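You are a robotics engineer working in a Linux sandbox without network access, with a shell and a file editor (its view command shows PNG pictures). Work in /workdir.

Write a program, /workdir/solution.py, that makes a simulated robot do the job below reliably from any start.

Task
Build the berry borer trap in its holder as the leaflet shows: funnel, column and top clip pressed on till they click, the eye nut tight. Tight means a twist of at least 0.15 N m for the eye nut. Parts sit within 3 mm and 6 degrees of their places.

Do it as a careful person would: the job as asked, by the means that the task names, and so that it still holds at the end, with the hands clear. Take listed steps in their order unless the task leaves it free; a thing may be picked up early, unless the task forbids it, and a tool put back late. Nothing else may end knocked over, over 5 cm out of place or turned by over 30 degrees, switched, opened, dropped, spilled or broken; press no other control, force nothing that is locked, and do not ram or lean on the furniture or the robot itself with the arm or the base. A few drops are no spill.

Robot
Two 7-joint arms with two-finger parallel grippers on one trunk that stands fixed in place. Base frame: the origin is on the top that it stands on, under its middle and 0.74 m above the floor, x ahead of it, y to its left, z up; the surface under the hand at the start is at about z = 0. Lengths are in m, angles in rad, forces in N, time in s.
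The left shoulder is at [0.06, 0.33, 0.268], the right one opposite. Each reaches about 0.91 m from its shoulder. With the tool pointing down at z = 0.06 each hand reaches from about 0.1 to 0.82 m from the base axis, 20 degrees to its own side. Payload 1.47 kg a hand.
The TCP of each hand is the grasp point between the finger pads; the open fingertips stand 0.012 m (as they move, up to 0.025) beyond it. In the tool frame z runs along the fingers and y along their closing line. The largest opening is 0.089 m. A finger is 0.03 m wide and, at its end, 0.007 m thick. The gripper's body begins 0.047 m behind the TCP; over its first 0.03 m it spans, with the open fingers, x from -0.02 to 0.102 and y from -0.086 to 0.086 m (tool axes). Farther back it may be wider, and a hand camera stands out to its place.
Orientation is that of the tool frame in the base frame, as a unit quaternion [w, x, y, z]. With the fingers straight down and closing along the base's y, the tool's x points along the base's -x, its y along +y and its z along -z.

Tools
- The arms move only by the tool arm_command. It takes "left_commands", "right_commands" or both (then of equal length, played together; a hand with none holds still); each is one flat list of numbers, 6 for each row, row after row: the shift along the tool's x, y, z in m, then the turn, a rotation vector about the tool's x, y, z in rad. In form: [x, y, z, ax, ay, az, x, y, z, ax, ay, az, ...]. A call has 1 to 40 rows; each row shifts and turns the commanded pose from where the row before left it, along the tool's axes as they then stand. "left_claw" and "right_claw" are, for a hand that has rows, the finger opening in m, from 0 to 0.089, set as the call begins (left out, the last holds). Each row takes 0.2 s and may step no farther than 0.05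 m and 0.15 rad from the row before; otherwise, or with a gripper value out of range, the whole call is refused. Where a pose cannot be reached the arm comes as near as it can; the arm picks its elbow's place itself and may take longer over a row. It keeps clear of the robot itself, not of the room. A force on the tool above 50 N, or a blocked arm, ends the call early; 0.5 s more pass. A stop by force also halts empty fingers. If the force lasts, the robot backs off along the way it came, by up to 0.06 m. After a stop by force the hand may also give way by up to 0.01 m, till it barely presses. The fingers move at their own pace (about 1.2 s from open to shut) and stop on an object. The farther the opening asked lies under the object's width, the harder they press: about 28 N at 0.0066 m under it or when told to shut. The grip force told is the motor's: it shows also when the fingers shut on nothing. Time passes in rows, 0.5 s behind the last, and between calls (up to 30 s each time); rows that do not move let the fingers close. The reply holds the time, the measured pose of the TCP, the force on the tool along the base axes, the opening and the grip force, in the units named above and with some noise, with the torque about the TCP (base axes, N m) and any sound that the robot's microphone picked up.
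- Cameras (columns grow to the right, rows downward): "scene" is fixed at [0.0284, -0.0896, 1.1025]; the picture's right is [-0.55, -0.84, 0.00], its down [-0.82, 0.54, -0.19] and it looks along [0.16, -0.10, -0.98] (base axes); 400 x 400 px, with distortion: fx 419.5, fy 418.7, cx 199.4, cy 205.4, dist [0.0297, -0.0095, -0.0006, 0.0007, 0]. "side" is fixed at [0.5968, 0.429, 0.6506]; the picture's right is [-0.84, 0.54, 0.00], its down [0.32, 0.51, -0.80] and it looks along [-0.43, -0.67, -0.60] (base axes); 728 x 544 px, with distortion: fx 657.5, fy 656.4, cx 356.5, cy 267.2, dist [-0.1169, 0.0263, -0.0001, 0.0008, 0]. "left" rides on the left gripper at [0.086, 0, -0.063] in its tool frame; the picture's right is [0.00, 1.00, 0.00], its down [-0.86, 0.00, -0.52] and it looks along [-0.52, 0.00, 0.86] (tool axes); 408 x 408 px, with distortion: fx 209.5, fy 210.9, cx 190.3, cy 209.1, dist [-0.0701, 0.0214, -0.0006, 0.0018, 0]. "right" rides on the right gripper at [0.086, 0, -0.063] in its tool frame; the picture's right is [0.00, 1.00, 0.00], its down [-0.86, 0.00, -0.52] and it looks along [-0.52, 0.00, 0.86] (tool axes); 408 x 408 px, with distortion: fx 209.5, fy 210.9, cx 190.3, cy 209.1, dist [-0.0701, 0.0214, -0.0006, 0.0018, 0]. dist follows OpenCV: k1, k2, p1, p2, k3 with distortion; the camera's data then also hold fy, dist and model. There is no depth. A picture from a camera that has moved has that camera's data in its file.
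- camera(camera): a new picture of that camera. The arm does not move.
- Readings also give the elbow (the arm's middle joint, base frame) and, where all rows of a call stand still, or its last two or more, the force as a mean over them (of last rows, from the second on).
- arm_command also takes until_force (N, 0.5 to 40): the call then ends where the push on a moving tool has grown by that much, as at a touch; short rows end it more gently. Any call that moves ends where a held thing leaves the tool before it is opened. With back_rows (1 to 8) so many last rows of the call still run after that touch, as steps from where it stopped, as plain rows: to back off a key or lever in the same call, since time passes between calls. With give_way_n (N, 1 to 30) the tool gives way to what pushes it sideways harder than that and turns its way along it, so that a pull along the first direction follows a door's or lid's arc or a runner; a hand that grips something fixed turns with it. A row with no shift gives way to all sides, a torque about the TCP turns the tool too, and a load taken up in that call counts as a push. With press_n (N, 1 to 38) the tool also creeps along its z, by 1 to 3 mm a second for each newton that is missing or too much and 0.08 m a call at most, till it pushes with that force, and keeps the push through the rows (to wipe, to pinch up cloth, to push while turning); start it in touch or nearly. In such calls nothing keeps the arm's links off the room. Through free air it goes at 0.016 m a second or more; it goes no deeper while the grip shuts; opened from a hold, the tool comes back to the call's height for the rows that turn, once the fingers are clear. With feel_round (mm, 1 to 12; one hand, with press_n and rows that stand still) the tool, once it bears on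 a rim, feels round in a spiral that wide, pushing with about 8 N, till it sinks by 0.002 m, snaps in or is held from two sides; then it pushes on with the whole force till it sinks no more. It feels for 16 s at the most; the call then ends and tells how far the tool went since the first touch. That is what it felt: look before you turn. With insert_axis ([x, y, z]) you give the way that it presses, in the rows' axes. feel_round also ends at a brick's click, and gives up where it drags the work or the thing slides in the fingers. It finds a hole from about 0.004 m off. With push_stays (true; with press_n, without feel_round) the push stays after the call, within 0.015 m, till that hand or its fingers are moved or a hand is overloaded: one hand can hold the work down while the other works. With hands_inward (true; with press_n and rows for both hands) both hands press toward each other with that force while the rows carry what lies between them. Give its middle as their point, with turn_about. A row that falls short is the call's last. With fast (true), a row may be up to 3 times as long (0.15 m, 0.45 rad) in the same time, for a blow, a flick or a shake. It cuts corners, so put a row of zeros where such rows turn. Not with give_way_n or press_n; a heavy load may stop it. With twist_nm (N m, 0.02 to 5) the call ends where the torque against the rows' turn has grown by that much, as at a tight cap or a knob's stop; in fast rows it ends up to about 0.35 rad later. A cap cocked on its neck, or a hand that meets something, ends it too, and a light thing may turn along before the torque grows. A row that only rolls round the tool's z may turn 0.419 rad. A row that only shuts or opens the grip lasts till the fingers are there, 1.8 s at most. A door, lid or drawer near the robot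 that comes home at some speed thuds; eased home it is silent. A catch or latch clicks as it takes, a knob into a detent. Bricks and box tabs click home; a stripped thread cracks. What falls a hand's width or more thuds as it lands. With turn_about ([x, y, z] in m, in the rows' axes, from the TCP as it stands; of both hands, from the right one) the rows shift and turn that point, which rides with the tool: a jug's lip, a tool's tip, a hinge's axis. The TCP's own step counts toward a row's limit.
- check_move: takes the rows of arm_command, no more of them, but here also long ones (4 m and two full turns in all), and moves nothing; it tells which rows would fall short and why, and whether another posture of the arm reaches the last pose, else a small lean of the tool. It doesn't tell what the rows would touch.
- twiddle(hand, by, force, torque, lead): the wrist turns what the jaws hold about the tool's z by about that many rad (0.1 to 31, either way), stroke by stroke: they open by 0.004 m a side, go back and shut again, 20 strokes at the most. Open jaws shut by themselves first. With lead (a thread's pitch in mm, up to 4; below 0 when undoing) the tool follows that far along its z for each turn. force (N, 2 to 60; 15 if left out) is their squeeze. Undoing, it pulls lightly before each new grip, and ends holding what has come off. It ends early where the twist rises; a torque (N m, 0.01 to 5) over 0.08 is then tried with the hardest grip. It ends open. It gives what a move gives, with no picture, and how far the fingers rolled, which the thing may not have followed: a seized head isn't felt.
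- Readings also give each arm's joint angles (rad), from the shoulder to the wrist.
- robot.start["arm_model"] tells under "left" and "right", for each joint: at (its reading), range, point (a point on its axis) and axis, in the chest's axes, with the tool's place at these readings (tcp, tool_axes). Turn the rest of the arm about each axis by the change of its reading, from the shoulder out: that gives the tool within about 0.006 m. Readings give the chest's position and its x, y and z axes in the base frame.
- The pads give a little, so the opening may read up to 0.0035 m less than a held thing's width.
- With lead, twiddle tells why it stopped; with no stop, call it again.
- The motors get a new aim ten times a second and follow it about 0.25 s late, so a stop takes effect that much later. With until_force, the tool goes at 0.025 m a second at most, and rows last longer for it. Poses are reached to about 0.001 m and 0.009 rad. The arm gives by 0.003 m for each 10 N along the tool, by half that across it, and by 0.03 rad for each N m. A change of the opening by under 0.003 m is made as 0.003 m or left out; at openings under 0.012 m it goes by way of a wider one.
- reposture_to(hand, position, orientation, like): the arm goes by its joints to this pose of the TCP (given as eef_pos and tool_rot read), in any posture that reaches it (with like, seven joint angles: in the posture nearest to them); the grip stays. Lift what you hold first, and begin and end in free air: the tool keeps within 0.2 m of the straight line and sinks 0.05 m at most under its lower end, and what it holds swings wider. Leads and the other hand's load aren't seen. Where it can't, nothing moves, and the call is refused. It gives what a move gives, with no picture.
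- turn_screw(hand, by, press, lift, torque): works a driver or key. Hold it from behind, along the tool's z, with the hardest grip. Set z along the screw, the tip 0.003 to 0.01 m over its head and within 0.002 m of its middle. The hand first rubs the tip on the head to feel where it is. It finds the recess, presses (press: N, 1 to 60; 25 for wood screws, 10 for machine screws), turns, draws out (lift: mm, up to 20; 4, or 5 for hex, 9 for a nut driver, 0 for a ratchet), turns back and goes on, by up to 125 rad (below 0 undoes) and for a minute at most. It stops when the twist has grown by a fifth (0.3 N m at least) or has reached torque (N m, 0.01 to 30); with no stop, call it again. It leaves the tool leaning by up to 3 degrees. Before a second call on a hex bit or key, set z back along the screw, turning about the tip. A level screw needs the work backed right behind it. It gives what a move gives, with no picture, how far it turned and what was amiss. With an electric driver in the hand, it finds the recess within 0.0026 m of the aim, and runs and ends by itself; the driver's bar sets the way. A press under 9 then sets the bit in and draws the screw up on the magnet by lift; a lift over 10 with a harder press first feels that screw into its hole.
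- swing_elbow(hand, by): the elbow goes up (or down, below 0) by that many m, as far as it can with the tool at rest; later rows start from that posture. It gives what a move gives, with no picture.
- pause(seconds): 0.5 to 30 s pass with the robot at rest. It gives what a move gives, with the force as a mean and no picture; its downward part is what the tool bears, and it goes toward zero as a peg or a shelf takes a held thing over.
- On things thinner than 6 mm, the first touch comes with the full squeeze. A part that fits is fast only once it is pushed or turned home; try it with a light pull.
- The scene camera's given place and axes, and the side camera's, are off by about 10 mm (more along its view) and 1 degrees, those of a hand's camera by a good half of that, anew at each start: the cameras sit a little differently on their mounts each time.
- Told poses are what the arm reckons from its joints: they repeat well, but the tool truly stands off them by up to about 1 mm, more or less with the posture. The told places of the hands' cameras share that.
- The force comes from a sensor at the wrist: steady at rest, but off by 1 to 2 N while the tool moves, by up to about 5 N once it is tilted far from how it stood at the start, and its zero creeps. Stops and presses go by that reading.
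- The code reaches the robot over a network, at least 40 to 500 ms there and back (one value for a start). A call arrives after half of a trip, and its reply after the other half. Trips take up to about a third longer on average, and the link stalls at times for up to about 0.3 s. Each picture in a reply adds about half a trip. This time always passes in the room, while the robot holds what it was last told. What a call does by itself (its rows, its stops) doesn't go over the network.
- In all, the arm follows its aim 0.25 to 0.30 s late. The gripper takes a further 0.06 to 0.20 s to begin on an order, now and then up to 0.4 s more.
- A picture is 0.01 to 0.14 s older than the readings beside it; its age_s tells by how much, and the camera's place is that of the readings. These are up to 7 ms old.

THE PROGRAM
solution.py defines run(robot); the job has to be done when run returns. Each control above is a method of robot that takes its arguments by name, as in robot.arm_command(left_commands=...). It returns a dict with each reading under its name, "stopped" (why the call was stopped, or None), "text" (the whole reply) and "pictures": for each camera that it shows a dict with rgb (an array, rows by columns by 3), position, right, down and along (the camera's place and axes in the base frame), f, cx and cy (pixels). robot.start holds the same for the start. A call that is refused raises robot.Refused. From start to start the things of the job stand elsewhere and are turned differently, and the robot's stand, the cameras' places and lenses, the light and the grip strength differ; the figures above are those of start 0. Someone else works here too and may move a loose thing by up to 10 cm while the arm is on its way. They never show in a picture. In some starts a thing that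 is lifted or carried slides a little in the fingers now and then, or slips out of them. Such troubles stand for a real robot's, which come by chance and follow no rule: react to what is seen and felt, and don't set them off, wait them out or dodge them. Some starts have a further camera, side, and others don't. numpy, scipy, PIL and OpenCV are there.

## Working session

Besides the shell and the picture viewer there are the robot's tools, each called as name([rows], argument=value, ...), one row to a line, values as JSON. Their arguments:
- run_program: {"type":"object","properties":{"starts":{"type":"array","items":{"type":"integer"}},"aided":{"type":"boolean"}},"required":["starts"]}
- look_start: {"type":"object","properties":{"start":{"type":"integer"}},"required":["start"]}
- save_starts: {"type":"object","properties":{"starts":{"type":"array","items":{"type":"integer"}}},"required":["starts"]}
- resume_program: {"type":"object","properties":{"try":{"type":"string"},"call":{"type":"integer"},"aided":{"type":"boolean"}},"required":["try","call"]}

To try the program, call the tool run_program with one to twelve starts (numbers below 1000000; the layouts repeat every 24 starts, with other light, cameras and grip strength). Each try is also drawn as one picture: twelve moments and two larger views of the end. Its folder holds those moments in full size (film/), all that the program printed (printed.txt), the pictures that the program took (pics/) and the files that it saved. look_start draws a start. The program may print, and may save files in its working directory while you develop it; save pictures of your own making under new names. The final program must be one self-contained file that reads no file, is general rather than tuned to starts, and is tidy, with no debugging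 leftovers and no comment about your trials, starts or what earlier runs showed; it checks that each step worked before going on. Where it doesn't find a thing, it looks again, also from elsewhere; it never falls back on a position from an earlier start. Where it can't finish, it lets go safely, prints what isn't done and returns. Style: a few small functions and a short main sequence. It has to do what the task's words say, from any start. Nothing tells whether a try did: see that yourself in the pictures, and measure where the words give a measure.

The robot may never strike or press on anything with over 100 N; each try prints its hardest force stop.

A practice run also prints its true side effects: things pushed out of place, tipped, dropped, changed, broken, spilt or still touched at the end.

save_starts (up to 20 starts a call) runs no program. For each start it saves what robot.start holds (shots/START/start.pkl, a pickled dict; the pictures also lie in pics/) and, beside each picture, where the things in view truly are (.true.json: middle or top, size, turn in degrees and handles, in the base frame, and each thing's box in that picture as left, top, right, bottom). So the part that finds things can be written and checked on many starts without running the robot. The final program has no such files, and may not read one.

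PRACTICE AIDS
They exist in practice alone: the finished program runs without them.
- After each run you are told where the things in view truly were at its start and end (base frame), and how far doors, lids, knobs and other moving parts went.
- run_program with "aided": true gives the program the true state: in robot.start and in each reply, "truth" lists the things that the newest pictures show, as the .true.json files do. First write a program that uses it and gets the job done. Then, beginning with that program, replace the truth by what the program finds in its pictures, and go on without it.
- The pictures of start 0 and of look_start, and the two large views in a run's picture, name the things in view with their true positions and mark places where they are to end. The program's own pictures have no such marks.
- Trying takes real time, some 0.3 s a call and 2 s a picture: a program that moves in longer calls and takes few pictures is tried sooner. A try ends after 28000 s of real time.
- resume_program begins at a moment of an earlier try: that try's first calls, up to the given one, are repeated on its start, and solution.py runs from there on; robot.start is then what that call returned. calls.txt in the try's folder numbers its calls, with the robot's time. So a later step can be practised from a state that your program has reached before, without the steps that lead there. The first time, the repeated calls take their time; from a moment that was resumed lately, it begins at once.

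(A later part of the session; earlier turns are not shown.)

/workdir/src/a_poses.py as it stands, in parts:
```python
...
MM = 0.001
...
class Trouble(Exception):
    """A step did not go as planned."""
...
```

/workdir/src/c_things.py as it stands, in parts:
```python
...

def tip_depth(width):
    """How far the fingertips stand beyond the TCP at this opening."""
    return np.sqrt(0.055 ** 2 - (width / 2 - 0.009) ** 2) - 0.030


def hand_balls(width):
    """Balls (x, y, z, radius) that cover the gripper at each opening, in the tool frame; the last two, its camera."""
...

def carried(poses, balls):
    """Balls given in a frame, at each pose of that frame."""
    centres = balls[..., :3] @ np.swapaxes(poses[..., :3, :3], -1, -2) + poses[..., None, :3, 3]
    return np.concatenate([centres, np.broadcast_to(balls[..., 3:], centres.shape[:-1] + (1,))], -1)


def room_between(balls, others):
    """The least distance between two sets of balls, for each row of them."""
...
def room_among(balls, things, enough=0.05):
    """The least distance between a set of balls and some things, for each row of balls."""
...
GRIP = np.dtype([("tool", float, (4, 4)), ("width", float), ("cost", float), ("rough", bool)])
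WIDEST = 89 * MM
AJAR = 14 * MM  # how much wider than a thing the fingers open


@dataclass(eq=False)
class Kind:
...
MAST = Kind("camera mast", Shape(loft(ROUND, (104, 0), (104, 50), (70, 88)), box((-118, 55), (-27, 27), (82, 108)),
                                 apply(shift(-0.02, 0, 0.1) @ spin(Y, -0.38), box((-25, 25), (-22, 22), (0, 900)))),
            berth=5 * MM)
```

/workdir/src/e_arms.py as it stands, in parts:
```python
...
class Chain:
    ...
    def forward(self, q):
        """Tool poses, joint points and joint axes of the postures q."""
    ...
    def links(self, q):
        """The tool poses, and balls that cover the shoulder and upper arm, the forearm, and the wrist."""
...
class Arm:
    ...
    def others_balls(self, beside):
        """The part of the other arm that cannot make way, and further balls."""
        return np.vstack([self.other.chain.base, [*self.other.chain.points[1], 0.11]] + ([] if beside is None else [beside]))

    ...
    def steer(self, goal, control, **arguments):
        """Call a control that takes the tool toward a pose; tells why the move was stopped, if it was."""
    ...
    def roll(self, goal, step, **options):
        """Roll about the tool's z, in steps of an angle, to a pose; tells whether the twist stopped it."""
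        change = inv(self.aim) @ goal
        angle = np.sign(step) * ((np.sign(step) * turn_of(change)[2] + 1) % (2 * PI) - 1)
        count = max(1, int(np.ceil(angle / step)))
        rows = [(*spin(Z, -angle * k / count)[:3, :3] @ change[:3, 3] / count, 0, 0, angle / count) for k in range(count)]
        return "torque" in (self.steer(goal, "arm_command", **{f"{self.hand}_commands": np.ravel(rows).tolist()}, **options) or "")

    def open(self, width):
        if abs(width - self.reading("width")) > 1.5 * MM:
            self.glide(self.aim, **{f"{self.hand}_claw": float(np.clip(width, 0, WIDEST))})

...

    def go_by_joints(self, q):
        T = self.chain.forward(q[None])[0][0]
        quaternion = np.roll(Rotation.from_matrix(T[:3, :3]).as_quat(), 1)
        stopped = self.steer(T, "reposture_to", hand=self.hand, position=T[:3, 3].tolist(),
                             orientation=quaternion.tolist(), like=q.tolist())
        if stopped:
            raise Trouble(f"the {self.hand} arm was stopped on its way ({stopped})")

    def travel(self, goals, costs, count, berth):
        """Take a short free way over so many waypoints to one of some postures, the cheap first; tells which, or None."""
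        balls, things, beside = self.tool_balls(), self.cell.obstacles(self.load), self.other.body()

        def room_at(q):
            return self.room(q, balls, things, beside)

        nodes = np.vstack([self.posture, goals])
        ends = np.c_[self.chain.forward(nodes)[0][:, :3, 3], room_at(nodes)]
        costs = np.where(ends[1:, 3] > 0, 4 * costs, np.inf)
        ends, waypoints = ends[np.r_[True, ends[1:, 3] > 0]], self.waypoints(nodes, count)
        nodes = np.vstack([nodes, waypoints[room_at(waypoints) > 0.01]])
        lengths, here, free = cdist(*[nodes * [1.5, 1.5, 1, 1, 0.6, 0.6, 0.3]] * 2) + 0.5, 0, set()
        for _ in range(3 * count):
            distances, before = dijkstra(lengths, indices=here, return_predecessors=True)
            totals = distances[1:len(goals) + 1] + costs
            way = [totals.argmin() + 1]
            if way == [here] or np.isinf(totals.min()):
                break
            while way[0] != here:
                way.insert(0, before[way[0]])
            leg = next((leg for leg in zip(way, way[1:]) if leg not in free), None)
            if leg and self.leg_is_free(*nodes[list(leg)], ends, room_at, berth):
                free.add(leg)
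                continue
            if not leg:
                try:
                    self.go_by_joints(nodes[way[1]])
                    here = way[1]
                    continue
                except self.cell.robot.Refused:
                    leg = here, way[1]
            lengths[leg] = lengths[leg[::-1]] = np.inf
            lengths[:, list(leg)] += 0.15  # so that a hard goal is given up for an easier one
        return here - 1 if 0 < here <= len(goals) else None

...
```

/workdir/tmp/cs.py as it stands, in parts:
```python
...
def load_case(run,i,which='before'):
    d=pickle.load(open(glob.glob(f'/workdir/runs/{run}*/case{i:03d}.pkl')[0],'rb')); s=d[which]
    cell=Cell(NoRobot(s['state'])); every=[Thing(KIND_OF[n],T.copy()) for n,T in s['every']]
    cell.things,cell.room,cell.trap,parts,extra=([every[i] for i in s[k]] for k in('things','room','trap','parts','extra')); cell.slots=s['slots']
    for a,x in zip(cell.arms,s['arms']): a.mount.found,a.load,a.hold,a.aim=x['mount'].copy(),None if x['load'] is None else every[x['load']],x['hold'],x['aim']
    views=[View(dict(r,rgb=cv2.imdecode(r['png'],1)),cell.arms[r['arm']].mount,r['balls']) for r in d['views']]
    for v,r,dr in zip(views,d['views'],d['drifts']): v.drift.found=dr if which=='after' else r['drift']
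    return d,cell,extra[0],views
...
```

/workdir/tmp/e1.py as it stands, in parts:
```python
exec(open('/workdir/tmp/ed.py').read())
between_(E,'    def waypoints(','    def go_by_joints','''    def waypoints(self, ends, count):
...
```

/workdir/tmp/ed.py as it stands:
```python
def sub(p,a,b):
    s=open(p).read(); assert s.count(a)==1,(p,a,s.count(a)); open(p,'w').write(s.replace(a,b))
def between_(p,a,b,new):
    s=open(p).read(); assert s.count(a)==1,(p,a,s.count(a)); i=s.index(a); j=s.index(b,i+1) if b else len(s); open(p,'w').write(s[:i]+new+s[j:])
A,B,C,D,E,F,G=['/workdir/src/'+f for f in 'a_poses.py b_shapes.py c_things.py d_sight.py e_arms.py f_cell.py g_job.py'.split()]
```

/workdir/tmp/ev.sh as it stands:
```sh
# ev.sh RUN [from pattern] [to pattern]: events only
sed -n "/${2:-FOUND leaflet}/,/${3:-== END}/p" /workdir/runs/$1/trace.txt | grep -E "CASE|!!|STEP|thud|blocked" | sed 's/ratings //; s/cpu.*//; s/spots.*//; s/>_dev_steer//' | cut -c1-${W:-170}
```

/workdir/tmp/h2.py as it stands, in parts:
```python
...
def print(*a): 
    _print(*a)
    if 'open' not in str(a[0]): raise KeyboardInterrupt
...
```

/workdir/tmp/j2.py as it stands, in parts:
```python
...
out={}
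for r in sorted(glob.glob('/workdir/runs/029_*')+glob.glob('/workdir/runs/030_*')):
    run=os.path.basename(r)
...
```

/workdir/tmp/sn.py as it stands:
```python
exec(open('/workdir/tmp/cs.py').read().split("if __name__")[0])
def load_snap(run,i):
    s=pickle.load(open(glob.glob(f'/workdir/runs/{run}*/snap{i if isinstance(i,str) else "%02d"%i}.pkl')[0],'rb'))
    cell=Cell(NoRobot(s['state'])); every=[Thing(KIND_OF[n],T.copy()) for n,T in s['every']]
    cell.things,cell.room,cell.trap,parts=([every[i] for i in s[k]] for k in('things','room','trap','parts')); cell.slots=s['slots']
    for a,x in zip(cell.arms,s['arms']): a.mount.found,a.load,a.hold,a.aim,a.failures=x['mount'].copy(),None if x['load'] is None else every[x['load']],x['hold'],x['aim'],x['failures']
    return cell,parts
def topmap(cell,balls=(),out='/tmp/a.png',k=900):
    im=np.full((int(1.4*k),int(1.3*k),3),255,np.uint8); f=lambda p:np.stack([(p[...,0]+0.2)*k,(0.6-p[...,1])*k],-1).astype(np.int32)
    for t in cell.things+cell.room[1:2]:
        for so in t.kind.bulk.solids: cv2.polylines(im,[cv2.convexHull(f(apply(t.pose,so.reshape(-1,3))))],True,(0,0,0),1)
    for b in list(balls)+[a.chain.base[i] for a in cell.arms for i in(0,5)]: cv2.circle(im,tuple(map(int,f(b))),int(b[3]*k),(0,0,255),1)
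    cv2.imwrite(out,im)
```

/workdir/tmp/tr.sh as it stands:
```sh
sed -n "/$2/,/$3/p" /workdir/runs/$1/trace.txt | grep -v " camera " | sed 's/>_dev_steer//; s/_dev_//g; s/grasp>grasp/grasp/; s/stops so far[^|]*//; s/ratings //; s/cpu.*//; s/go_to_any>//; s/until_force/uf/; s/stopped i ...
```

```bash
cd /workdir && export OMP_NUM_THREADS=1 OPENBLAS_NUM_THREADS=1; sed -i "s#glob.glob('/workdir/runs/029_\*')+glob.glob('/workdir/runs/030_\*')#glob.glob('/workdir/runs/'+sys.argv[1]+'_*')#" tmp/j2.py && python3 tmp/j2.py 031 | cut -c1-900;  W=150 bash tmp/ev.sh 031_start120 "STEP 7" "STEP 8"; grep -n "STEP 11" -A400 runs/031_start120/trace.txt | awk '{print $4}' | sort | uniq -c | sort -rn | head -5; tail -3 runs/031_start120/trace.txt | cut -c1-200
```

```text
('catch jar', 'again') -26 -29 -28 -24 -26 -45 -31 -31 -33 -29 -35 -35 -27 -38
('catch jar', 'load') 2(117:2 26/122) -26 -24 -42 -24 -32 -22 -52 -9 -38 -29 -32 3(122:3 27/120) -21 -11 -41 -26 -45 -26 -34 -32 -65 -11 -31 -20 -39 -27 -52
('catch jar', 'seated') -44 -44 -59 -40 -46 -40 -58 -53 -49 -44 -63 -57
('column', 'again') -26 -29 -15 2(117:112 2/1) -19 -29 -19 -24 -25 -38 -26 -41 -34 -27 -37 -42 -24 -19
('column', 'find') -88 -143 -9 0(117:37 2/11) -15 1(117:59 5/20) -18 12(117:67 14/11) -2 -18 -6 -0 -42 -73 -70 -27 -87
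('column', 'load') -60 -96 -71 -91 -76 -68 -92 -68 -59 -78 -39 -73 -38 -59 -53 -95 -57 -63 -86 -89 -104 -63 -97 -44 -84
('column', 'seated') -46 -15 -56 -49 -64 -38 -47 -42 -51 -36 -53
('lure vial', 'again') -20 -28 -10 -8 -19 -2 -13 -11 -10 -12 -13 -15 -13
('lure vial', 'load') -15 -18 -27 -19 -15 -18 -28 -33 -29 -44 -23 -24 -27 -34 -29 -33 -9 -26 -32 -36 -24 -30
('lure vial', 'seated') -16 -7 -11 -7 -16 -15 -12 2(125:40 2/-2) -8 -6 -14
== STEP 7 vane after call 224 clock 509 
   CASE 30 again vane: True [0.32] moved [0.2, 0.0, 0.0] turned [0.0, 0.0, 0.3] 
   CASE 31 load vane: True [0.4] moved [-1.1, 0.1, 0.6] turned [0.7, -0.0, 0.3] 
   CASE 32 load vane: True [0.44] moved [0.1, 0.1, -0.4] turned [-0.2, 0.1, -0.3] 
!! the vane catches 22 mm above its seat
   CASE 33 load vane: True [0.4] moved [0.1, 0.2, 0.7] turned [-0.1, -0.1, 0.3] 
   CASE 34 load vane: True [0.43] moved [-0.2, 0.2, 0.2] turned [0.6, 0.2, 0.0] 
!! the vane catches 22 mm above its seat
!! the vane could not be passed to the other hand
   CASE 35 again vane: True [0.32] moved [9.2, 9.5, -0.0] turned [89.9, -2.2, -155.2] 
   CASE 36 again vane: True [0.36] moved [8.3, 10.0, 0.0] turned [-0.9, 0.0, 1.6] 
!! the vane could not be passed to the other hand
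   CASE 37 again vane: True [0.36] moved [12.0, -0.7, 0.0] turned [-0.1, 0.0, 0.6] 
!! the vane could not be passed to the other hand
   CASE 38 again vane: True [0.48] moved [11.8, 0.4, 0.0] turned [45.7, -0.0, -170.6] 
   CASE 39 again vane: True [0.41] moved [-0.0, 0.1, -0.0] turned [-0.2, -0.0, 0.4] 
   CASE 40 load vane: True [0.4] moved [-5.3, 0.7, 23.1] turned [0.2, -14.8, 0.0] 
   CASE 41 load vane: True [0.46] moved [-0.3, 0.6, 0.2] turned [-0.1, -0.5, -0.4] 
   CASE 42 load vane: True [0.49] moved [-0.2, 0.0, 1.4] turned [0.1, 0.1, 0.1] 
   CASE 43 seated vane: False [0.29] moved [-1.7, -1.5, -12.6] turned [-0.0, 0.1, -0.2] 
   CASE 44 seated vane: True [0.43] moved [1.8, -0.7, 3.5] turned [-0.1, -0.0, 2.4] 
== STEP 8 lure vial after call 680 clock 1674 
     19 screw>roll>_dev_steer
     18 screw>open>_dev_steer
      6 left
      4 present>hand_over>go>_dev_steer
      3 present>watch>look_at>go>_dev_steer
843 repost L run>run>retire>go>_dev_steer  t2060 p[272.8, 541.8, 349.6] w88.9 F[0.0, 0.1, 0.0] 
844 repost R run>run>retire>go>_dev_steer  t2063 p[271.7, -542.6, 350.4] w40.0 F[0.0, 0.0, 0.0] 
== END calls 844 cpu 105
```

```bash
cd /workdir && export OMP_NUM_THREADS=1 OPENBLAS_NUM_THREADS=1; sed -n '/CASE 32/,/CASE 33/p' runs/031_start120/trace.txt | grep lower | sed 's/>_dev_steer//; s/until_force/uf/' | cut -c1-190 | head -26; python3 tmp/cs.py 031_start120 32 34 43 44
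```

```text
247 arm_co R lower>touch {'uf': 5, 'rows': '5:[-1.5, -0.6, 6.9][0.3, 0.3, -0.0]'} t585 p[238.7, -213.3, 251.5] w3.2 F[-0.1, 0.1, 0.2] 
248 arm_co R lower>touch {'uf': 3, 'rows': '40:[-29.9, -0.0, 51.5][-0.0, 0.0, 0.0]'} t593 p[240.6, -214.4, 197.8] w3.2 F[-0.5, -0.2, 1.0] stopped in row 39 (right hand): FORCE
249 arm_co R lower>touch {'uf': 8, 'rows': '3:[0.2, -0.4, -3.3][-0.2, 0.2, 0.1]'} t595 p[239.2, -213.4, 201.3] w3.2 F[-0.4, 0.1, 0.2] 
250 arm_co R lower>touch {'uf': 5, 'rows': '1:[-0.1, 1.0, 0.1][0.1, -0.1, -0.0]'} t596 p[239.6, -214.9, 201.1] w3.2 F[-0.4, 0.3, 0.4] 
251 arm_co R lower>touch {'uf': 3, 'rows': '19:[-14.3, -0.1, 24.2][0.1, -0.1, -0.1]'} t598 p[238.9, -214.8, 197.4] w3.2 F[-0.5, -0.1, 1.2] stopped in row 5 (right hand): FORCE
252 arm_co R lower>touch {'uf': 8, 'rows': '3:[1.7, 0.0, -2.5][0.3, -0.3, -0.1]'} t600 p[240.1, -214.6, 200.7] w3.2 F[-0.3, -0.1, 0.4] 
253 arm_co R lower>touch {'uf': 5, 'rows': '2:[-0.3, -1.7, -0.1][-0.1, 0.0, 0.0]'} t601 p[239.7, -213.0, 200.1] w3.2 F[-0.5, -0.4, 0.3] 
254 arm_co R lower>touch {'uf': 3, 'rows': '19:[-14.0, -0.1, 23.8][-0.0, 0.1, 0.0]'} t603 p[239.4, -212.9, 197.8] w3.2 F[-0.5, -0.4, 0.9] stopped in row 4 (right hand): FORCE
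255 arm_co R lower>touch {'uf': 8, 'rows': '2:[1.3, 0.1, -2.7][-0.1, 0.2, 0.1]'} t605 p[239.2, -213.0, 200.6] w3.2 F[-0.3, -0.4, 0.1] 
256 arm_co R lower>touch {'uf': 5, 'rows': '1:[0.9, 0.9, 0.5][-0.1, 0.0, 0.0]'} t606 p[240.7, -214.2, 200.7] w3.2 F[-0.3, 0.0, 0.4] 
257 arm_co R lower>touch {'uf': 3, 'rows': '19:[-14.2, -0.1, 24.1][-0.1, 0.0, 0.0]'} t608 p[240.3, -213.7, 197.8] w3.2 F[-0.6, -0.3, 0.8] stopped in row 5 (right hand): FORCE
258 arm_co R lower>touch {'uf': 8, 'rows': '3:[1.4, 0.2, -2.7][-0.1, 0.2, 0.1]'} t609 p[240.6, -213.8, 201.2] w3.2 F[-0.4, -0.1, 0.4] 
259 arm_co R lower>touch {'uf': 5, 'rows': '2:[-1.9, 0.1, -1.0][0.1, -0.1, -0.1]'} t611 p[238.6, -214.2, 200.7] w3.2 F[0.0, 0.3, 0.3] 
260 arm_co R lower>touch {'uf': 3, 'rows': '19:[-14.2, -0.2, 24.1][0.1, -0.1, -0.1]'} t613 p[238.4, -214.0, 197.4] w3.2 F[-0.1, 0.0, 0.9] stopped in row 4 (right hand): FORCE
261 arm_co R lower>touch {'uf': 8, 'rows': '3:[1.3, -0.1, -2.7][0.3, -0.3, -0.1]'} t614 p[238.4, -214.2, 199.8] w3.2 F[-0.1, -0.2, 0.3] 
262 arm_co R lower>touch {'uf': 5, 'rows': '2:[1.7, 1.4, 0.8][-0.1, 0.0, 0.0]'} t616 p[239.9, -215.5, 200.4] w3.2 F[-0.3, 0.2, 0.2] 
263 arm_co R lower>touch {'uf': 3, 'rows': '19:[-13.9, -0.1, 24.0][-0.1, 0.1, 0.0]'} t617 p[239.5, -215.1, 197.9] w3.2 F[-0.5, 0.1, 0.9] stopped in row 4 (right hand): FORCE
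264 arm_co R lower>touch {'uf': 8, 'rows': '3:[1.9, 0.3, -2.3][-0.2, 0.2, 0.1]'} t619 p[240.1, -215.6, 201.2] w3.2 F[-0.6, 0.2, 0.1] 
265 arm_co R lower>touch {'uf': 5, 'rows': '3:[-0.1, -3.1, 0.1][-0.1, 0.1, 0.0]'} t620 p[240.7, -213.6, 201.0] w3.2 F[-0.5, -0.5, 0.6] 
266 arm_co R lower>touch {'uf': 3, 'rows': '19:[-14.7, -1.2, 24.1][-0.1, 0.2, 0.1]'} t622 p[239.6, -212.8, 197.8] w3.2 F[-0.6, -0.4, 1.2] stopped in row 4 (right hand): FORCE
267 arm_co R lower>touch {'uf': 8, 'rows': '3:[1.9, -0.4, -2.3][-0.2, 0.2, 0.1]'} t624 p[240.8, -212.7, 201.1] w3.2 F[-0.3, -0.5, 0.3] 
268 arm_co R lower>touch {'uf': 8, 'rows': '15:[35.7, 1.6, -63.5][0.1, -0.1, -0.1]'} t628 p[239.2, -213.4, 273.6] w3.2 F[0.1, -0.2, 0.3] 
```

View /tmp/a.png

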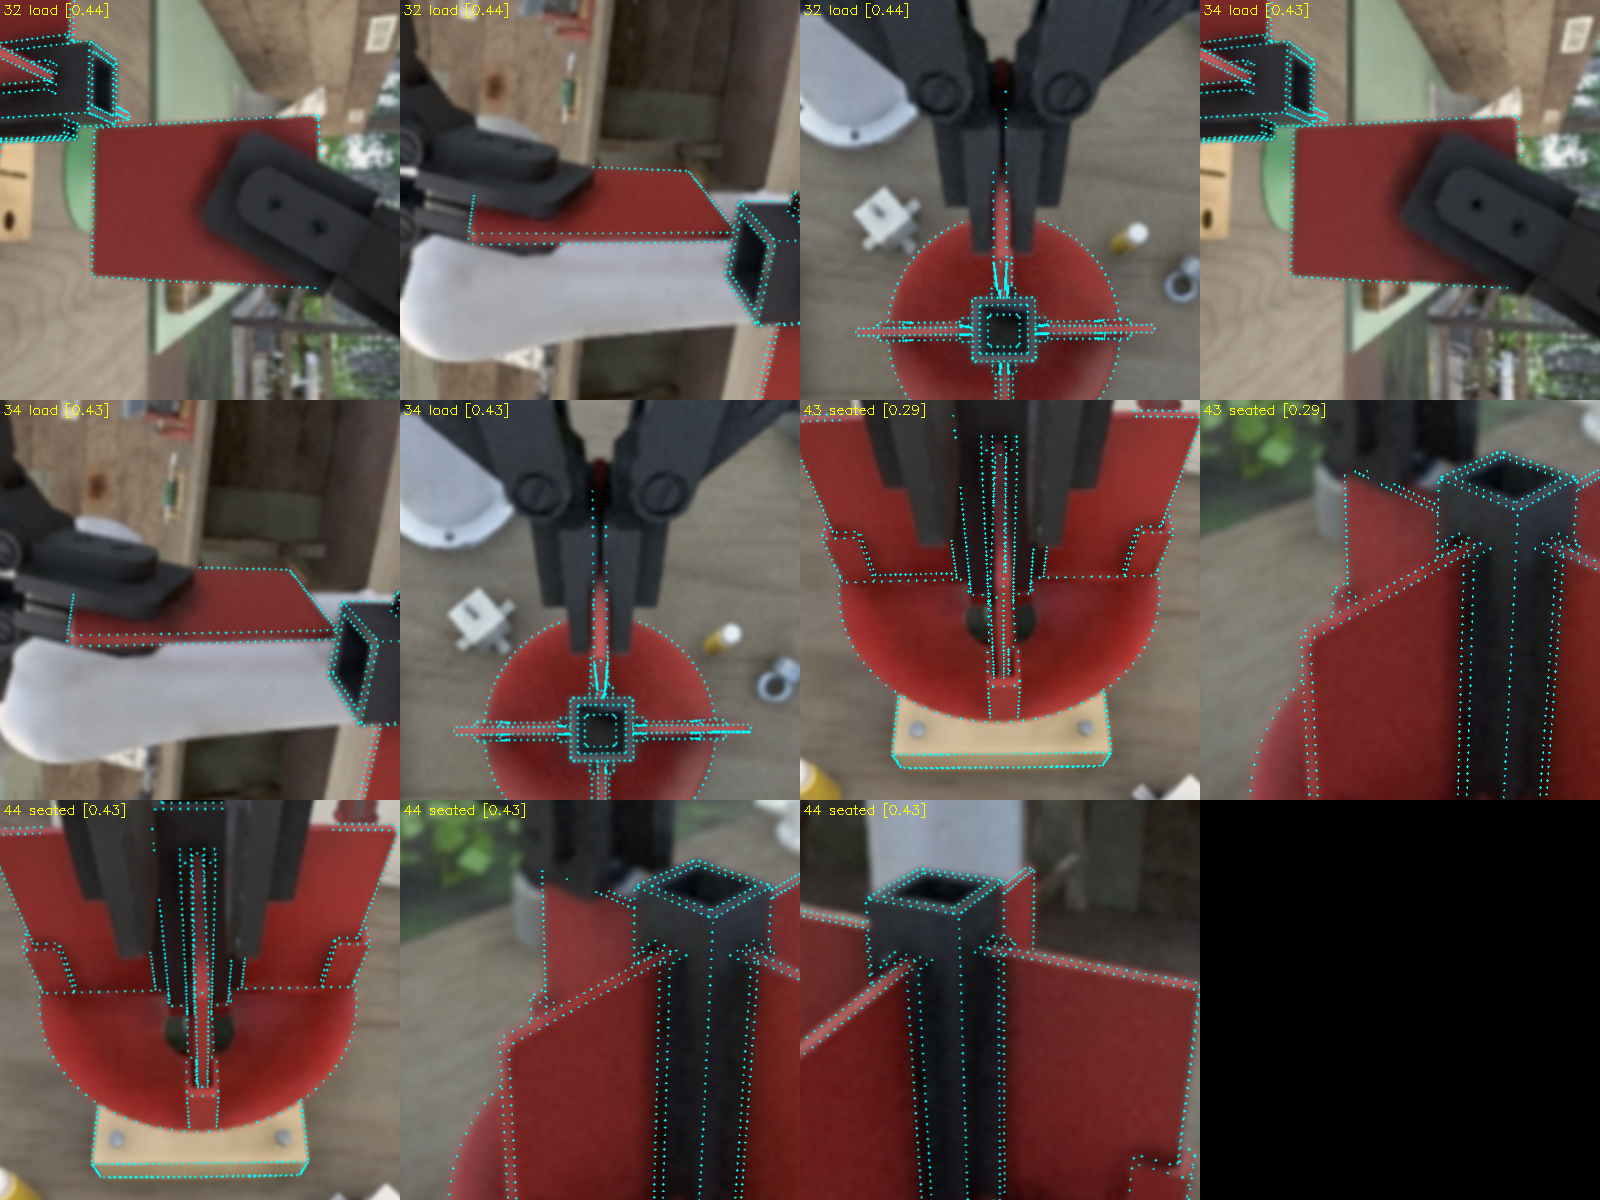

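```bash
cd /workdir && export OMP_NUM_THREADS=1 OPENBLAS_NUM_THREADS=1; sed -n '/CASE 34/,/CASE 40/p' runs/031_start120/trace.txt | grep -v "lower" | sed 's/>_dev_steer//; s/until_force/uf/' | awk '{ if ($1=="REFUSED") {k=$1" "$3" "$4" "substr($0,index($0,$5),90)} else k=$2" "$3" "$4; if (k==p) n++; else {if (p) print n, p; p=k; n=1} } END {print n,p}' | cut -c1-200 | head -70
```

```text
1 34 load vane:
1 the vane catches
1 arm_co R back_off
1 repost L present>hand_over>put_down>go_to_any>make_room>retire>go
1 repost R present>hand_over>put_down>go
1 arm_co R present>hand_over>put_down>touch
1 arm_co R present>hand_over>put_down>release>open
1 arm_co R present>hand_over>put_down>release>move
1 the vane could
1 arm_co L pick>open
2 repost R pick>go_to_any>make_room>retire>go
1 repost L pick>go
1 camera L pick>look
1 35 again vane:
2 repost L pick>go
1 camera L pick>look
1 36 again vane:
1 arm_co L pick>grasp>grasp>move
1 arm_co L pick>grasp>grasp>touch
1 arm_co L pick>grasp>grasp>open
1 arm_co L pick
1 repost R present>go_to_any>make_room>retire>go
1 repost L present>go
1 REFUSED left present>go it found no way there; nothing moved
1 repost L present>go
1 REFUSED left present>go it found no way there; nothing moved
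1 repost L present>go
1 REFUSED left present>go it found no way there; nothing moved
1 repost L present>go
1 REFUSED left present>go it found no way there; nothing moved
1 repost L present>go
1 REFUSED left present>go it found no way there; nothing moved
1 repost L present>go
1 REFUSED left present>go it found no way there; nothing moved
1 repost L present>go
1 REFUSED left present>go it found no way there; nothing moved
1 repost L present>go
1 REFUSED left present>go it found no way there; nothing moved
1 repost L present>go
1 REFUSED left present>go it found no way there; nothing moved
1 repost L present>go
1 REFUSED left present>go it found no way there; nothing moved
1 repost L present>go
1 REFUSED left present>go it found no way there; nothing moved
1 repost L present>go
1 REFUSED left present>go it found no way there; nothing moved
1 repost L present>go
1 REFUSED left present>go it found no way there; nothing moved
1 repost L present>go
1 REFUSED left present>go it found no way there; nothing moved
1 repost R present>go_to_any>make_room>retire>go
1 REFUSED left present>go it found no way there; nothing moved
1 repost L present>go
1 REFUSED left present>go it found no way there; nothing moved
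1 repost L present>go
1 REFUSED left present>go it found no way there; nothing moved
1 repost L present>go
1 REFUSED left present>go it found no way there; nothing moved
1 repost L present>go
1 REFUSED left present>go it found no way there; nothing moved
1 repost L present>go
1 REFUSED left present>go it found no way there; nothing moved
1 repost L present>go
1 REFUSED left present>go it found no way there; nothing moved
1 repost L present>go
1 REFUSED left present>go it found no way there; nothing moved
1 repost L present>go
1 REFUSED left present>go it found no way there; nothing moved
1 repost L present>go
1 REFUSED left present>go it found no way there; nothing moved
```

```bash
cd /workdir && export OMP_NUM_THREADS=1 OPENBLAS_NUM_THREADS=1; sed -n '/CASE 34/,/CASE 40/p' runs/031_start120/trace.txt | grep -E "REFUSED|!!|CASE" | cut -c1-60 | uniq -c; cat > tmp/r120.py <<'E'
exec(open('/workdir/tmp/sn.py').read())
import json
d,cell,part,views=load_case('031_start120',34,'after')
L=cell.arms[0]; mast=[t for t in cell.things if t.kind is MAST]
seen=set()
for l in open('/workdir/runs/031_start120/legs.txt'):
    x=json.loads(l)
    if 'refused' in x and x['hand']=='left':
        q=np.array([x['like']]); key=tuple(q[0].round(1))
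        if key in seen: continue
        seen.add(key)
        T,up,fo,wr=L.chain.links(q); hb=carried(T,hand_balls(0.003))
        print(q[0].round(2),T[0,:3,3].round(3),T[0,:3,2].round(2),'mast',[round(1000*float(room_among(b,mast,0.2)[0])) for b in (up,fo,wr,hb)],'base',round(1000*float(room_between(np.concatenate([fo,wr,hb],1),L.others_balls(None))[0])))
E
python3 tmp/r120.py | head -30
```

```text
      1    CASE 34 load vane: True ratings [0.43] moved [-0.2, 0.2, 
      1 !! the vane catches 22 mm above its seat
      1 !! the vane could not be passed to the other hand
      1    CASE 35 again vane: True ratings [0.32] moved [9.2, 9.5, 
      1    CASE 36 again vane: True ratings [0.36] moved [8.3, 10.0,
    168    REFUSED reposture_to left present>go>_dev_steer it found 
      1 !! the vane could not be passed to the other hand
      1    CASE 37 again vane: True ratings [0.36] moved [12.0, -0.7
    177    REFUSED reposture_to left present>go>_dev_steer it found 
      1 !! the vane could not be passed to the other hand
      1    CASE 38 again vane: True ratings [0.48] moved [11.8, 0.4,
      1    CASE 39 again vane: True ratings [0.41] moved [-0.0, 0.1,
      1    CASE 40 load vane: True ratings [0.4] moved [-5.3, 0.7, 2
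[ 1.35  0.26 -0.    1.57 -0.27  1.25 -1.76] [ 0.24  -0.214  0.29 ] [ 0.26 -0.01 -0.97] mast [132, 132, 200, 178] base 25
[ 0.88  0.3   0.09  0.66 -1.07  1.76 -2.34] [0.521 0.082 0.702] [ 0.77  0.39 -0.51] mast [144, 182, 200, 200] base 404
[ 1.51  0.12 -0.51  0.62 -0.6   2.04 -1.63] [0.363 0.073 0.699] [ 0.6   0.08 -0.8 ] mast [163, 140, 200, 200] base 439
[ 1.01 -0.14 -0.27  1.34 -1.1   1.74 -2.03] [0.502 0.252 0.654] [ 0.58  0.63 -0.51] mast [200, 200, 200, 200] base 496
[ 0.15  0.29  0.18  0.4  -0.16  1.81 -0.96] [0.549 0.232 0.696] [ 0.59 -0.08 -0.8 ] mast [195, 200, 200, 200] base 487
[-0.27 -0.16  1.06  0.99  0.22  1.19 -2.11] [ 0.328 -0.107  0.772] [ 0.51 -0.7  -0.51] mast [183, 153, 200, 200] base 447
[-0.38  0.26  0.21  1.01  0.65  1.39 -1.56] [0.667 0.317 0.586] [ 0.52 -0.54 -0.66] mast [197, 200, 200, 200] base 546
[-0.32 -0.09  1.    1.2   0.18  0.94 -2.11] [ 0.465 -0.076  0.716] [ 0.61 -0.63 -0.49] mast [189, 161, 200, 200] base 460
[-0.52  0.05  1.18  0.64  0.55  1.97 -2.48] [0.278 0.018 0.729] [-0.01 -0.64 -0.77] mast [200, 178, 200, 200] base 480
[-0.48 -0.14  0.72  0.77  0.46  1.41 -2.11] [0.421 0.086 0.83 ] [ 0.68 -0.57 -0.46] mast [196, 172, 200, 200] base 485
[-0.47 -0.38  0.8   0.92  0.19  2.04 -2.12] [0.292 0.093 0.669] [ 0.42 -0.05 -0.91] mast [171, 123, 200, 200] base 450
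[ 0.17 -0.57  0.38  1.65  0.91  2.03 -2.93] [0.109 0.001 0.562] [-0.4  -0.41 -0.82] mast [195, 154, 200, 200] base 308
[-0.21 -0.49 -0.07  1.24  0.48  1.76 -2.56] [0.351 0.302 0.722] [ 0.61 -0.32 -0.72] mast [196, 187, 200, 200] base 500
[-0.73 -0.05  0.75  1.1   0.72  0.96 -1.65] [0.595 0.197 0.79 ] [ 0.79 -0.55 -0.27] mast [200, 191, 200, 200] base 503
[ 0.8   0.25 -0.08  0.51 -0.71  1.81 -1.58] [0.509 0.148 0.718] [ 0.7   0.24 -0.67] mast [158, 190, 200, 200] base 431
[ 0.85  0.6  -0.72  0.39 -0.1   1.99 -2.16] [0.56  0.127 0.56 ] [ 0.37  0.37 -0.85] mast [169, 200, 200, 200] base 388
[ 1.33  0.2   0.26  0.64 -0.23  2.06 -2.73] [ 0.131 -0.108  0.615] [ 0.15 -0.23 -0.96] mast [143, 121, 200, 200] base 282
[ 0.92  0.15  0.04  0.18 -0.43  1.38 -2.31] [0.352 0.087 0.948] [ 0.86 -0.5  -0.1 ] mast [164, 163, 200, 200] base 439
[ 0.89 -0.23 -0.49  1.2  -0.42  1.63 -2.56] [0.497 0.297 0.641] [ 0.53  0.12 -0.84] mast [200, 200, 200, 200] base 543
[ 1.24 -0.29 -0.89  0.56  0.34  1.47 -2.57] [0.361 0.287 0.925] [ 0.71 -0.68 -0.17] mast [200, 200, 200, 200] base 569
[ 1.29  0.35 -1.13  1.2  -0.56  1.95 -2.61] [0.505 0.312 0.514] [-0.05  0.75 -0.66] mast [146, 179, 200, 200] base 414
[ 1.39  0.25 -0.99  0.52  0.39  1.54 -2.97] [ 0.408 -0.047  0.767] [ 0.58 -0.55 -0.61] mast [154, 166, 200, 200] base 425
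[ 0.69  0.07 -0.47  0.29 -0.16  2.39 -2.72] [0.338 0.29  0.709] [ 0.4   0.05 -0.92] mast [200, 178, 200, 200] base 491
[ 1.64  0.48 -0.27  0.46 -0.09  1.96 -2.51] [ 0.144 -0.204  0.558] [ 0.25 -0.22 -0.94] mast [92, 97, 200, 200] base 191
[ 1.08  1.   -0.28  0.3  -0.06  1.55 -0.99] [ 0.494 -0.252  0.346] [ 0.4  -0.07 -0.91] mast [131, 171, 200, 200] base 219
[ 0.46  1.12 -0.64  0.69 -0.38  2.13 -2.96] [0.601 0.376 0.247] [-0.54  0.73 -0.43] mast [179, 200, 200, 200] base 420
[ 1.39 -1.11  0.36  1.63 -0.07  1.67 -2.17] [-0.056  0.209  0.681] [ 0.27 -0.79 -0.55] mast [200, 200, 200, 157] base 553
[ 0.07  0.11 -0.    2.47 -1.67 -0.94  0.47] [0.399 0.062 0.222] [ 0.19 -0.82 -0.54] mast [195, 197, 200, 200] base 381
[ 0.88  0.27  0.    2.52  0.12 -0.89 -0.38] [ 0.452 -0.095  0.237] [ 0.68 -0.66 -0.32] mast [149, 124, 133, 200] base 276
[ 0.89  0.11 -0.    2.51  0.15 -0.73 -0.41] [ 0.452 -0.095  0.287] [ 0.68 -0.66 -0.32] mast [172, 162, 131, 200] base 275
```

```bash
cd /workdir && export OMP_NUM_THREADS=1 OPENBLAS_NUM_THREADS=1; cat tmp/hobench.py; cat tmp/mock*.py | head -90; python3 - <<'E'
import json,glob,collections
c=collections.Counter()
for f in glob.glob('/workdir/runs/0[23]*/legs.txt'):
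    n=collections.Counter()
    for l in open(f):
        x=json.loads(l); k=(x['hand'],tuple(round(v,2) for v in x['like']))
        if 'refused' in x: n[k]+=1
        elif n[k]: c['ok after',n.pop(k)]+=1
        else: c['ok']+=1
    for k,v in n.items():
        if v: c['never',min(v,6)]+=1
print(sorted(c.items(),key=str))
E
```

```text
# mock mount of dropped parts with slips
exec(open('/workdir/tmp/dropbench.py').read().split("if __name__")[0])
exec(open('/workdir/dev/mock.py').read().split("class View")[0])
class View:
    def __init__(s,T,mount,balls): s.pose=T; s.eye=T[:3,3]
Cell.see_again=lambda *a:True
def is_seated(*a): return True
def see_load(cell,arm,views):
    if SL['n']>0 and SL['rng'].random()<0.7:
        SL['n']-=1; r=SL['rng']; c=shift(z=tip_depth(arm.reading('width'))-0.005)
        arm.hold=c@shift(r.normal()*0.003,0,abs(r.normal())*0.002)@spin(Y,r.normal()*0.3)@inv(c)@arm.hold; arm.load.pose=arm.tool@arm.hold; LOG.append('slip')
    return True
Cell.see_load=see_load
def seek(cell,t,places=()):
    t.pose=pose(t.middle*[1,1,0])@spin(Z,SL['rng'].uniform(0,7))@t.kind.rests[SL['rng'].integers(len(t.kind.rests))]; cell.things.append(t)
Cell.seek=seek
_grasp,_pd=grasp,put_down
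def grasp(arm,part,grip):
    arm.cell.robot.next_width=grip['width']; _grasp(arm,part,grip); arm.cell.robot.next_width=0; LOG.append(arm.hand[0].upper())
def put_down(cell,arm):
    p=arm.load; _pd(cell,arm); LOG.append('down')
    if min(abs(lean_of(p.pose)-lean_of(r)) for r in p.kind.rests)>0.05: cell.things.remove(p); seek(cell,p)
_print=print
def print(*a,**k): LOG.append('['+str(a[0]).replace('the ','')+']')
def setup(seed):
    global LOG,SL
    cell,step,part,near=scene(seed); m=Mock(0); m.start=cell.state; LOG=[]; SL=dict(n=seed%3,rng=np.random.default_rng(seed))
    for a in cell.arms: h=a.hand; m.ch[h]=a.chain; m.q[h]=a.posture; m.w[h]=float(a.reading('width')); m.cmd[h]=m.T(h)
    cell.robot=m; cell.state.update(m.reply())
    for a in cell.arms: a.aim=a.tool
    return cell,step,part,near
if sys.argv[0].endswith('hobench.py'):
  for seed in eval(sys.argv[1]):
    cell,step,part,near=setup(seed); t=time.time(); info=f"{seed} {part.name} {lean_of(part.pose)/DEG:.0f}"
    try: mount(cell,step,part)
    except Trouble as e: LOG.append('FAILED')
    if any('[' in l and 'open' not in l for l in LOG) or time.time()-t>60: _print(info,f'{time.time()-t:.0f}s',' '.join(LOG).replace(part.name+' ',''),flush=True)
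[('ok', 5257), (('never', 1), 178), (('never', 2), 59), (('never', 3), 16), (('never', 4), 13), (('never', 5), 4), (('never', 6), 16), (('ok after', 1), 37), (('ok after', 2), 8), (('ok after', 28), 1), (('ok after', 3), 1), (('ok after', 5), 1), (('ok after', 9), 1)]cat: 'tmp/mock*.py': No such file or directory
```

```bash
cd /workdir && export OMP_NUM_THREADS=1 OPENBLAS_NUM_THREADS=1; python3 - <<'E'
exec(open('/workdir/tmp/ed.py').read())
between_(E,"    def go_by_joints(self, q):","    def travel(",'''    def run_joints(self, q):
        T = self.chain.forward(q[None])[0][0]
        quaternion = np.roll(Rotation.from_matrix(T[:3, :3]).as_quat(), 1)
        return self.steer(T, "reposture_to", hand=self.hand, position=T[:3, 3].tolist(),
                          orientation=quaternion.tolist(), like=q.tolist())

    def go_by_joints(self, q):
        """Go to a posture, and back if something is in the way; tells whether the robot agreed to go."""
        start, stopped = self.posture, None
        try:
            stopped = self.run_joints(q)
            if not stopped:
                return True
            self.failures.append(self.tool)
            self.run_joints(start)
        except self.cell.robot.Refused:
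            if not stopped:
                return False
        raise Trouble(f"the {self.hand} arm was stopped on its way ({stopped})")

''')
sub(E,'''        lengths, here, free = cdist(*[nodes * [1.5, 1.5, 1, 1, 0.6, 0.6, 0.3]] * 2) + 0.5, 0, set()
''','''        lengths, here, free, refused = cdist(*[nodes * [1.5, 1.5, 1, 1, 0.6, 0.6, 0.3]] * 2) + 0.5, 0, set(), set()
''')
between_(E,'''            if not leg:
                try:''',"            lengths[leg] = ",'''            if not leg and self.go_by_joints(nodes[way[1]]):
                here = way[1]
                continue
            if not leg:
                leg = here, way[1]
                if way[1] in refused:
                    lengths[:, way[1]] = np.inf
                    self.failures.append(self.chain.forward(nodes[way[1:2]])[0][0])
                refused.add(way[1])
''')
sub(C,'''def carried(poses, balls):''','''def working_hand(width):
    """Balls that cover the gripper as it shuts on a width, or lets go."""
    return np.concatenate([hand_balls(width)[..., :-8, :], hand_balls(width + AJAR)], -2)


def carried(poses, balls):''')
sub(C,'''WIDEST = 89 * MM
AJAR = 14 * MM  # how much wider than a thing the fingers open
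''','')
sub(C,'''def tip_depth(width):''','''WIDEST = 89 * MM
AJAR = 14 * MM  # how much wider than a thing the fingers open


def tip_depth(width):''')
E
grep -n "AJAR\|open_hands" src/*.py | cut -c1-190; cat tmp/base2.py | head -20; sed -n 1,60p dev/mock.py
```

```text
src/c_things.py:5:AJAR = 14 * MM  # how much wider than a thing the fingers open
src/c_things.py:26:    return np.concatenate([hand_balls(width)[..., :-8, :], hand_balls(width + AJAR)], -2)
src/c_things.py:101:                 for back, wider in ((0, 2 * MM), (0, AJAR), (12 * MM, AJAR), (25 * MM, AJAR))]
src/g_job.py:59:def open_hands(grips):
src/g_job.py:60:    return hand_balls(grips["width"] + AJAR)
src/g_job.py:88:    totals = arm.reach(ways, np.repeat(open_hands(grips), seats, 0), cell.obstacles(part),
src/g_job.py:99:    hands = carried(grips["tool"], open_hands(grips))
src/g_job.py:116:                givers = carried(kind.grips["tool"], open_hands(kind.grips))
src/g_job.py:119:            totals = arm.reach(ways, open_hands(grips), cell.obstacles(part), grips["cost"], count=count)[1]
src/g_job.py:136:        if len(held) and np.ptp(beyond) < min(np.ptp(held) + 6 * MM, WIDEST - AJAR):
src/g_job.py:145:        totals = arm.reach(picking_ways(part, grips), open_hands(grips), cell.obstacles(part), grips["cost"], count=200)[1]
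src/g_job.py:162:    takers_q, costs = taker.reach(taking, open_hands(grips), cell.obstacles(part), costs, count=150)
src/g_job.py:183:        arm.open(grip["width"] + AJAR)
src/g_job.py:191:    arm.open(arm.reading("width") + AJAR)
src/g_job.py:214:        arm.open(grips["width"].min() + AJAR)
src/g_job.py:215:        best = arm.go_to_any(ways, grips["cost"], tool_balls=open_hands(grips))
src/g_job.py:219:        arm.open(grips[best]["width"] + AJAR)
src/g_job.py:225:        room = room_among(carried(ways[best, 1], open_hands(alike[best])), cell.obstacles(part))
src/g_job.py:241:        return carried(inv(giver.hold), hand_balls(giver.reading("width") + AJAR))
src/g_job.py:251:        best = taker.go_to_any(picking_ways(part, grips)[:, :2], grips["cost"], links, open_hands(grips))
src/g_job.py:255:        taker.open(grips[best]["width"] + AJAR)
src/g_job.py:258:        room = room_between(carried(grips[best]["tool"], open_hands(grips[best])), givers_hand())
src/g_job.py:283:    best = arm.go_to_any(ways, costs, tool_balls=hand_balls(arm.reading("width") + AJAR))
src/g_job.py:308:    body = arm.body(None, hand_balls(arm.reading("width") + AJAR))
src/g_job.py:325:        hand = hand_balls(arm.reading("width") + AJAR)
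import sys,glob,json,os,pickle,time
for f in sorted(glob.glob('/workdir/src/[a-y]_*.py')): exec(compile(open(f).read(),f,'exec'))
np.set_printoptions(precision=4,suppress=True,linewidth=170)
KINDS=[v for v in list(globals().values()) if isinstance(v,Kind)]
def runlog(n,name='log.pkl'): return pickle.load(open(glob.glob(f'/workdir/runs/{n}*/{name}')[0],'rb'))
exec(open('/workdir/dev/truth.py').read())
def overlay(v,things,others=None,scale=2,crop=None,rot=True,label=''):
    im=cv2.resize((255*(np.clip(v.image[:,:,::-1],0,255)/255.)**0.8).astype(np.uint8),None,fx=scale,fy=scale,interpolation=cv2.INTER_CUBIC)
    for t in things:
        for u in v.outline(t,things if others is None else others)[1]: cv2.circle(im,tuple(int(round(8*((x+0.5)*scale-0.5))) for x in u),6,(255,255,0),-1,shift=3)
    if crop is not None:
        c=v.project(np.array(crop[0])[None])[0][0]; r=crop[1]; im=cv2.getRectSubPix(im,(int(2*r*scale),)*2,tuple(map(float,(c+0.5)*scale)))
    if rot and v.pose[2,1]>0: im=im[::-1,::-1]
    im=im.copy(); cv2.putText(im,str(label),(3,14),0,0.45,(0,255,255),1); return im
def montage(ims,cols,out='/tmp/a.png'):
    H=max(i.shape[0] for i in ims); W=max(i.shape[1] for i in ims)
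    ims=[cv2.copyMakeBorder(i,0,H-i.shape[0],0,W-i.shape[1],0) for i in ims]
    while len(ims)%cols: ims.append(np.zeros_like(ims[0]))
    cv2.imwrite(out,np.vstack([np.hstack(ims[i:i+cols]) for i in range(0,len(ims),cols)]))
# kinematic stand-in for the robot, with an oracle for sight (offline only)
class Refused(Exception): pass
class Mock:
    Refused=Refused
    def __init__(s,n):
        s.start=pickle.load(open(f'/workdir/shots/{n}/start.pkl','rb')); s.n=n
        s.ch={h:Chain(s.start,h) for h in('left','right')}; s.q={h:np.array(s.start[h+'_joint angles']) for h in s.ch}
        s.w={h:0.0888 for h in s.ch}; s.cmd={h:s.T(h) for h in s.ch}; s.calls=0; s.clock=0; s.pics=0; s.next_width=0; s.floor=None; s.reps=0
    def T(s,h): return s.ch[h].forward(s.q[h][None])[0][0]
    def reply(s,stopped=None,text=''):
        r=dict(stopped=stopped,text=text,clock=s.clock,pictures={}); s.calls+=1
        for h in s.ch:
            T=s.T(h); r.update({h+'_eef_pos':T[:3,3].tolist(),h+'_tool_rot':np.roll(Rotation.from_matrix(T[:3,:3]).as_quat(),1).tolist(),h+'_width':s.w[h],h+'_joint angles':s.q[h].tolist(),h+'_force':[0,0,0],h+'_wrist_torque':[0,0,0],h+'_finger_force':0})
        return r
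    def arm_command(s,**k):
        text=''; stopped=None
        for h in s.ch:
            if h+'_claw' in k: s.w[h]=k[h+'_claw'] or s.next_width; s.clock+=0.4
            rows=np.reshape(k.get(h+'_commands',[]),(-1,6)); assert len(rows)<=40
            P=pose(k.get('turn_about',(0,0,0)))
            for row in rows:
                assert np.linalg.norm(row[:3])<=0.05 and np.linalg.norm(row[3:])<=(0.419 if not row[3:5].any() else 0.15),row
                s.cmd[h]=s.cmd[h]@P@pose(row[:3],row[3:])@inv(P); s.q[h]=np.clip(s.ch[h].solve(s.cmd[h][None],s.q[h][None],3)[0][0],s.ch[h].low,s.ch[h].high); s.clock+=0.2
        s.clock+=0.8
        if k.get('until_force',0)>20 or k.get('press_n',0)>20: text='heard: snap'
        if 'twist_nm' in k:
            s.strokes=getattr(s,'strokes',0)+1
            if s.strokes>3: stopped='torque'
        return s.reply(stopped,text)
    def reposture_to(s,hand,position,orientation,like):
        s.clock+=1+np.abs(s.q[hand]-like).max()/0.9; s.reps+=1
        s.q[hand]=np.array(like); s.cmd[hand]=s.T(hand); return s.reply()
    def camera(s,camera):
        s.pics+=1; T=s.T(camera)@CAMERA
        return dict(pictures={camera:T},stopped=None,text='')
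class View:
    def __init__(s,T,mount,balls): s.pose=T; s.eye=T[:3,3]
def fit(*a,**k): pass
_travel=Arm.go_to_any
def snapshot(cell):
    every=list({id(t):t for t in cell.things+cell.room+cell.trap}.values()); ix=lambda ts:[every.index(t) for t in ts]
    return dict(every=[(t.name,t.pose.copy()) for t in every],things=ix(cell.things),room=ix(cell.room),trap=ix(cell.trap),slots=cell.slots,state={k:v for k,v in cell.state.items() if k!='pictures'},
                arms=[dict(load=every.index(a.load) if a.load else None,hold=a.hold,aim=a.aim) for a in cell.arms])
def _t(s,ways,costs=0.0,beside=None,tool_balls=None):
    t=time.time(); sn=snapshot(s.cell); r=_travel(s,ways,costs,beside,tool_balls); who=sys._getframe(1).f_code.co_name
    if (r is None and who!='present') or time.time()-t>6:
        LOG.append(f"[{'slow' if r is not None else 'FAIL'} {who} {time.time()-t:.0f}]")
        pickle.dump(dict(sn,hand=s.hand,args=(ways,costs,beside,tool_balls),n=s.cell.robot.n,who=who),open(f'/tmp/fails/{s.cell.robot.n:02d}_{len(LOG):02d}.pkl','wb'))
    return r
Arm.go_to_any=_t
def load_fail(f):
    s=pickle.load(open(f,'rb')); K={v.name:v for v in KINDS}; m=Mock(s['n']); m.start=s['state']
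    for h in m.ch: m.q[h]=np.array(s['state'][h+'_joint angles']); m.w[h]=s['state'][h+'_width']; m.cmd[h]=m.T(h)
    cell=Cell(m); every=[Thing(K[n],T.copy()) for n,T in s['every']]; cell.things,cell.room,cell.trap=([every[i] for i in s[k]] for k in('things','room','trap'))
    for a,x in zip(cell.arms,s['arms']): a.load,a.hold,a.aim=None if x['load'] is None else every[x['load']],x['hold'],x['aim']
    return s,cell,cell.arms[s['hand']=='right']
def search(t,*a,**k): return agreement(t)[0] if t.kind is ROW else 0.5
def agreement(t,*a,**k): return [0.5-np.linalg.norm(t.middle-[x for x in TRUTH if x.kind is t.kind][0].middle)]
def best_views(t,v,o): return v*2
def find_on_bench(kind,views,others,rests): return 0.5,[t for t in TRUTH if t.kind is kind][0]
```

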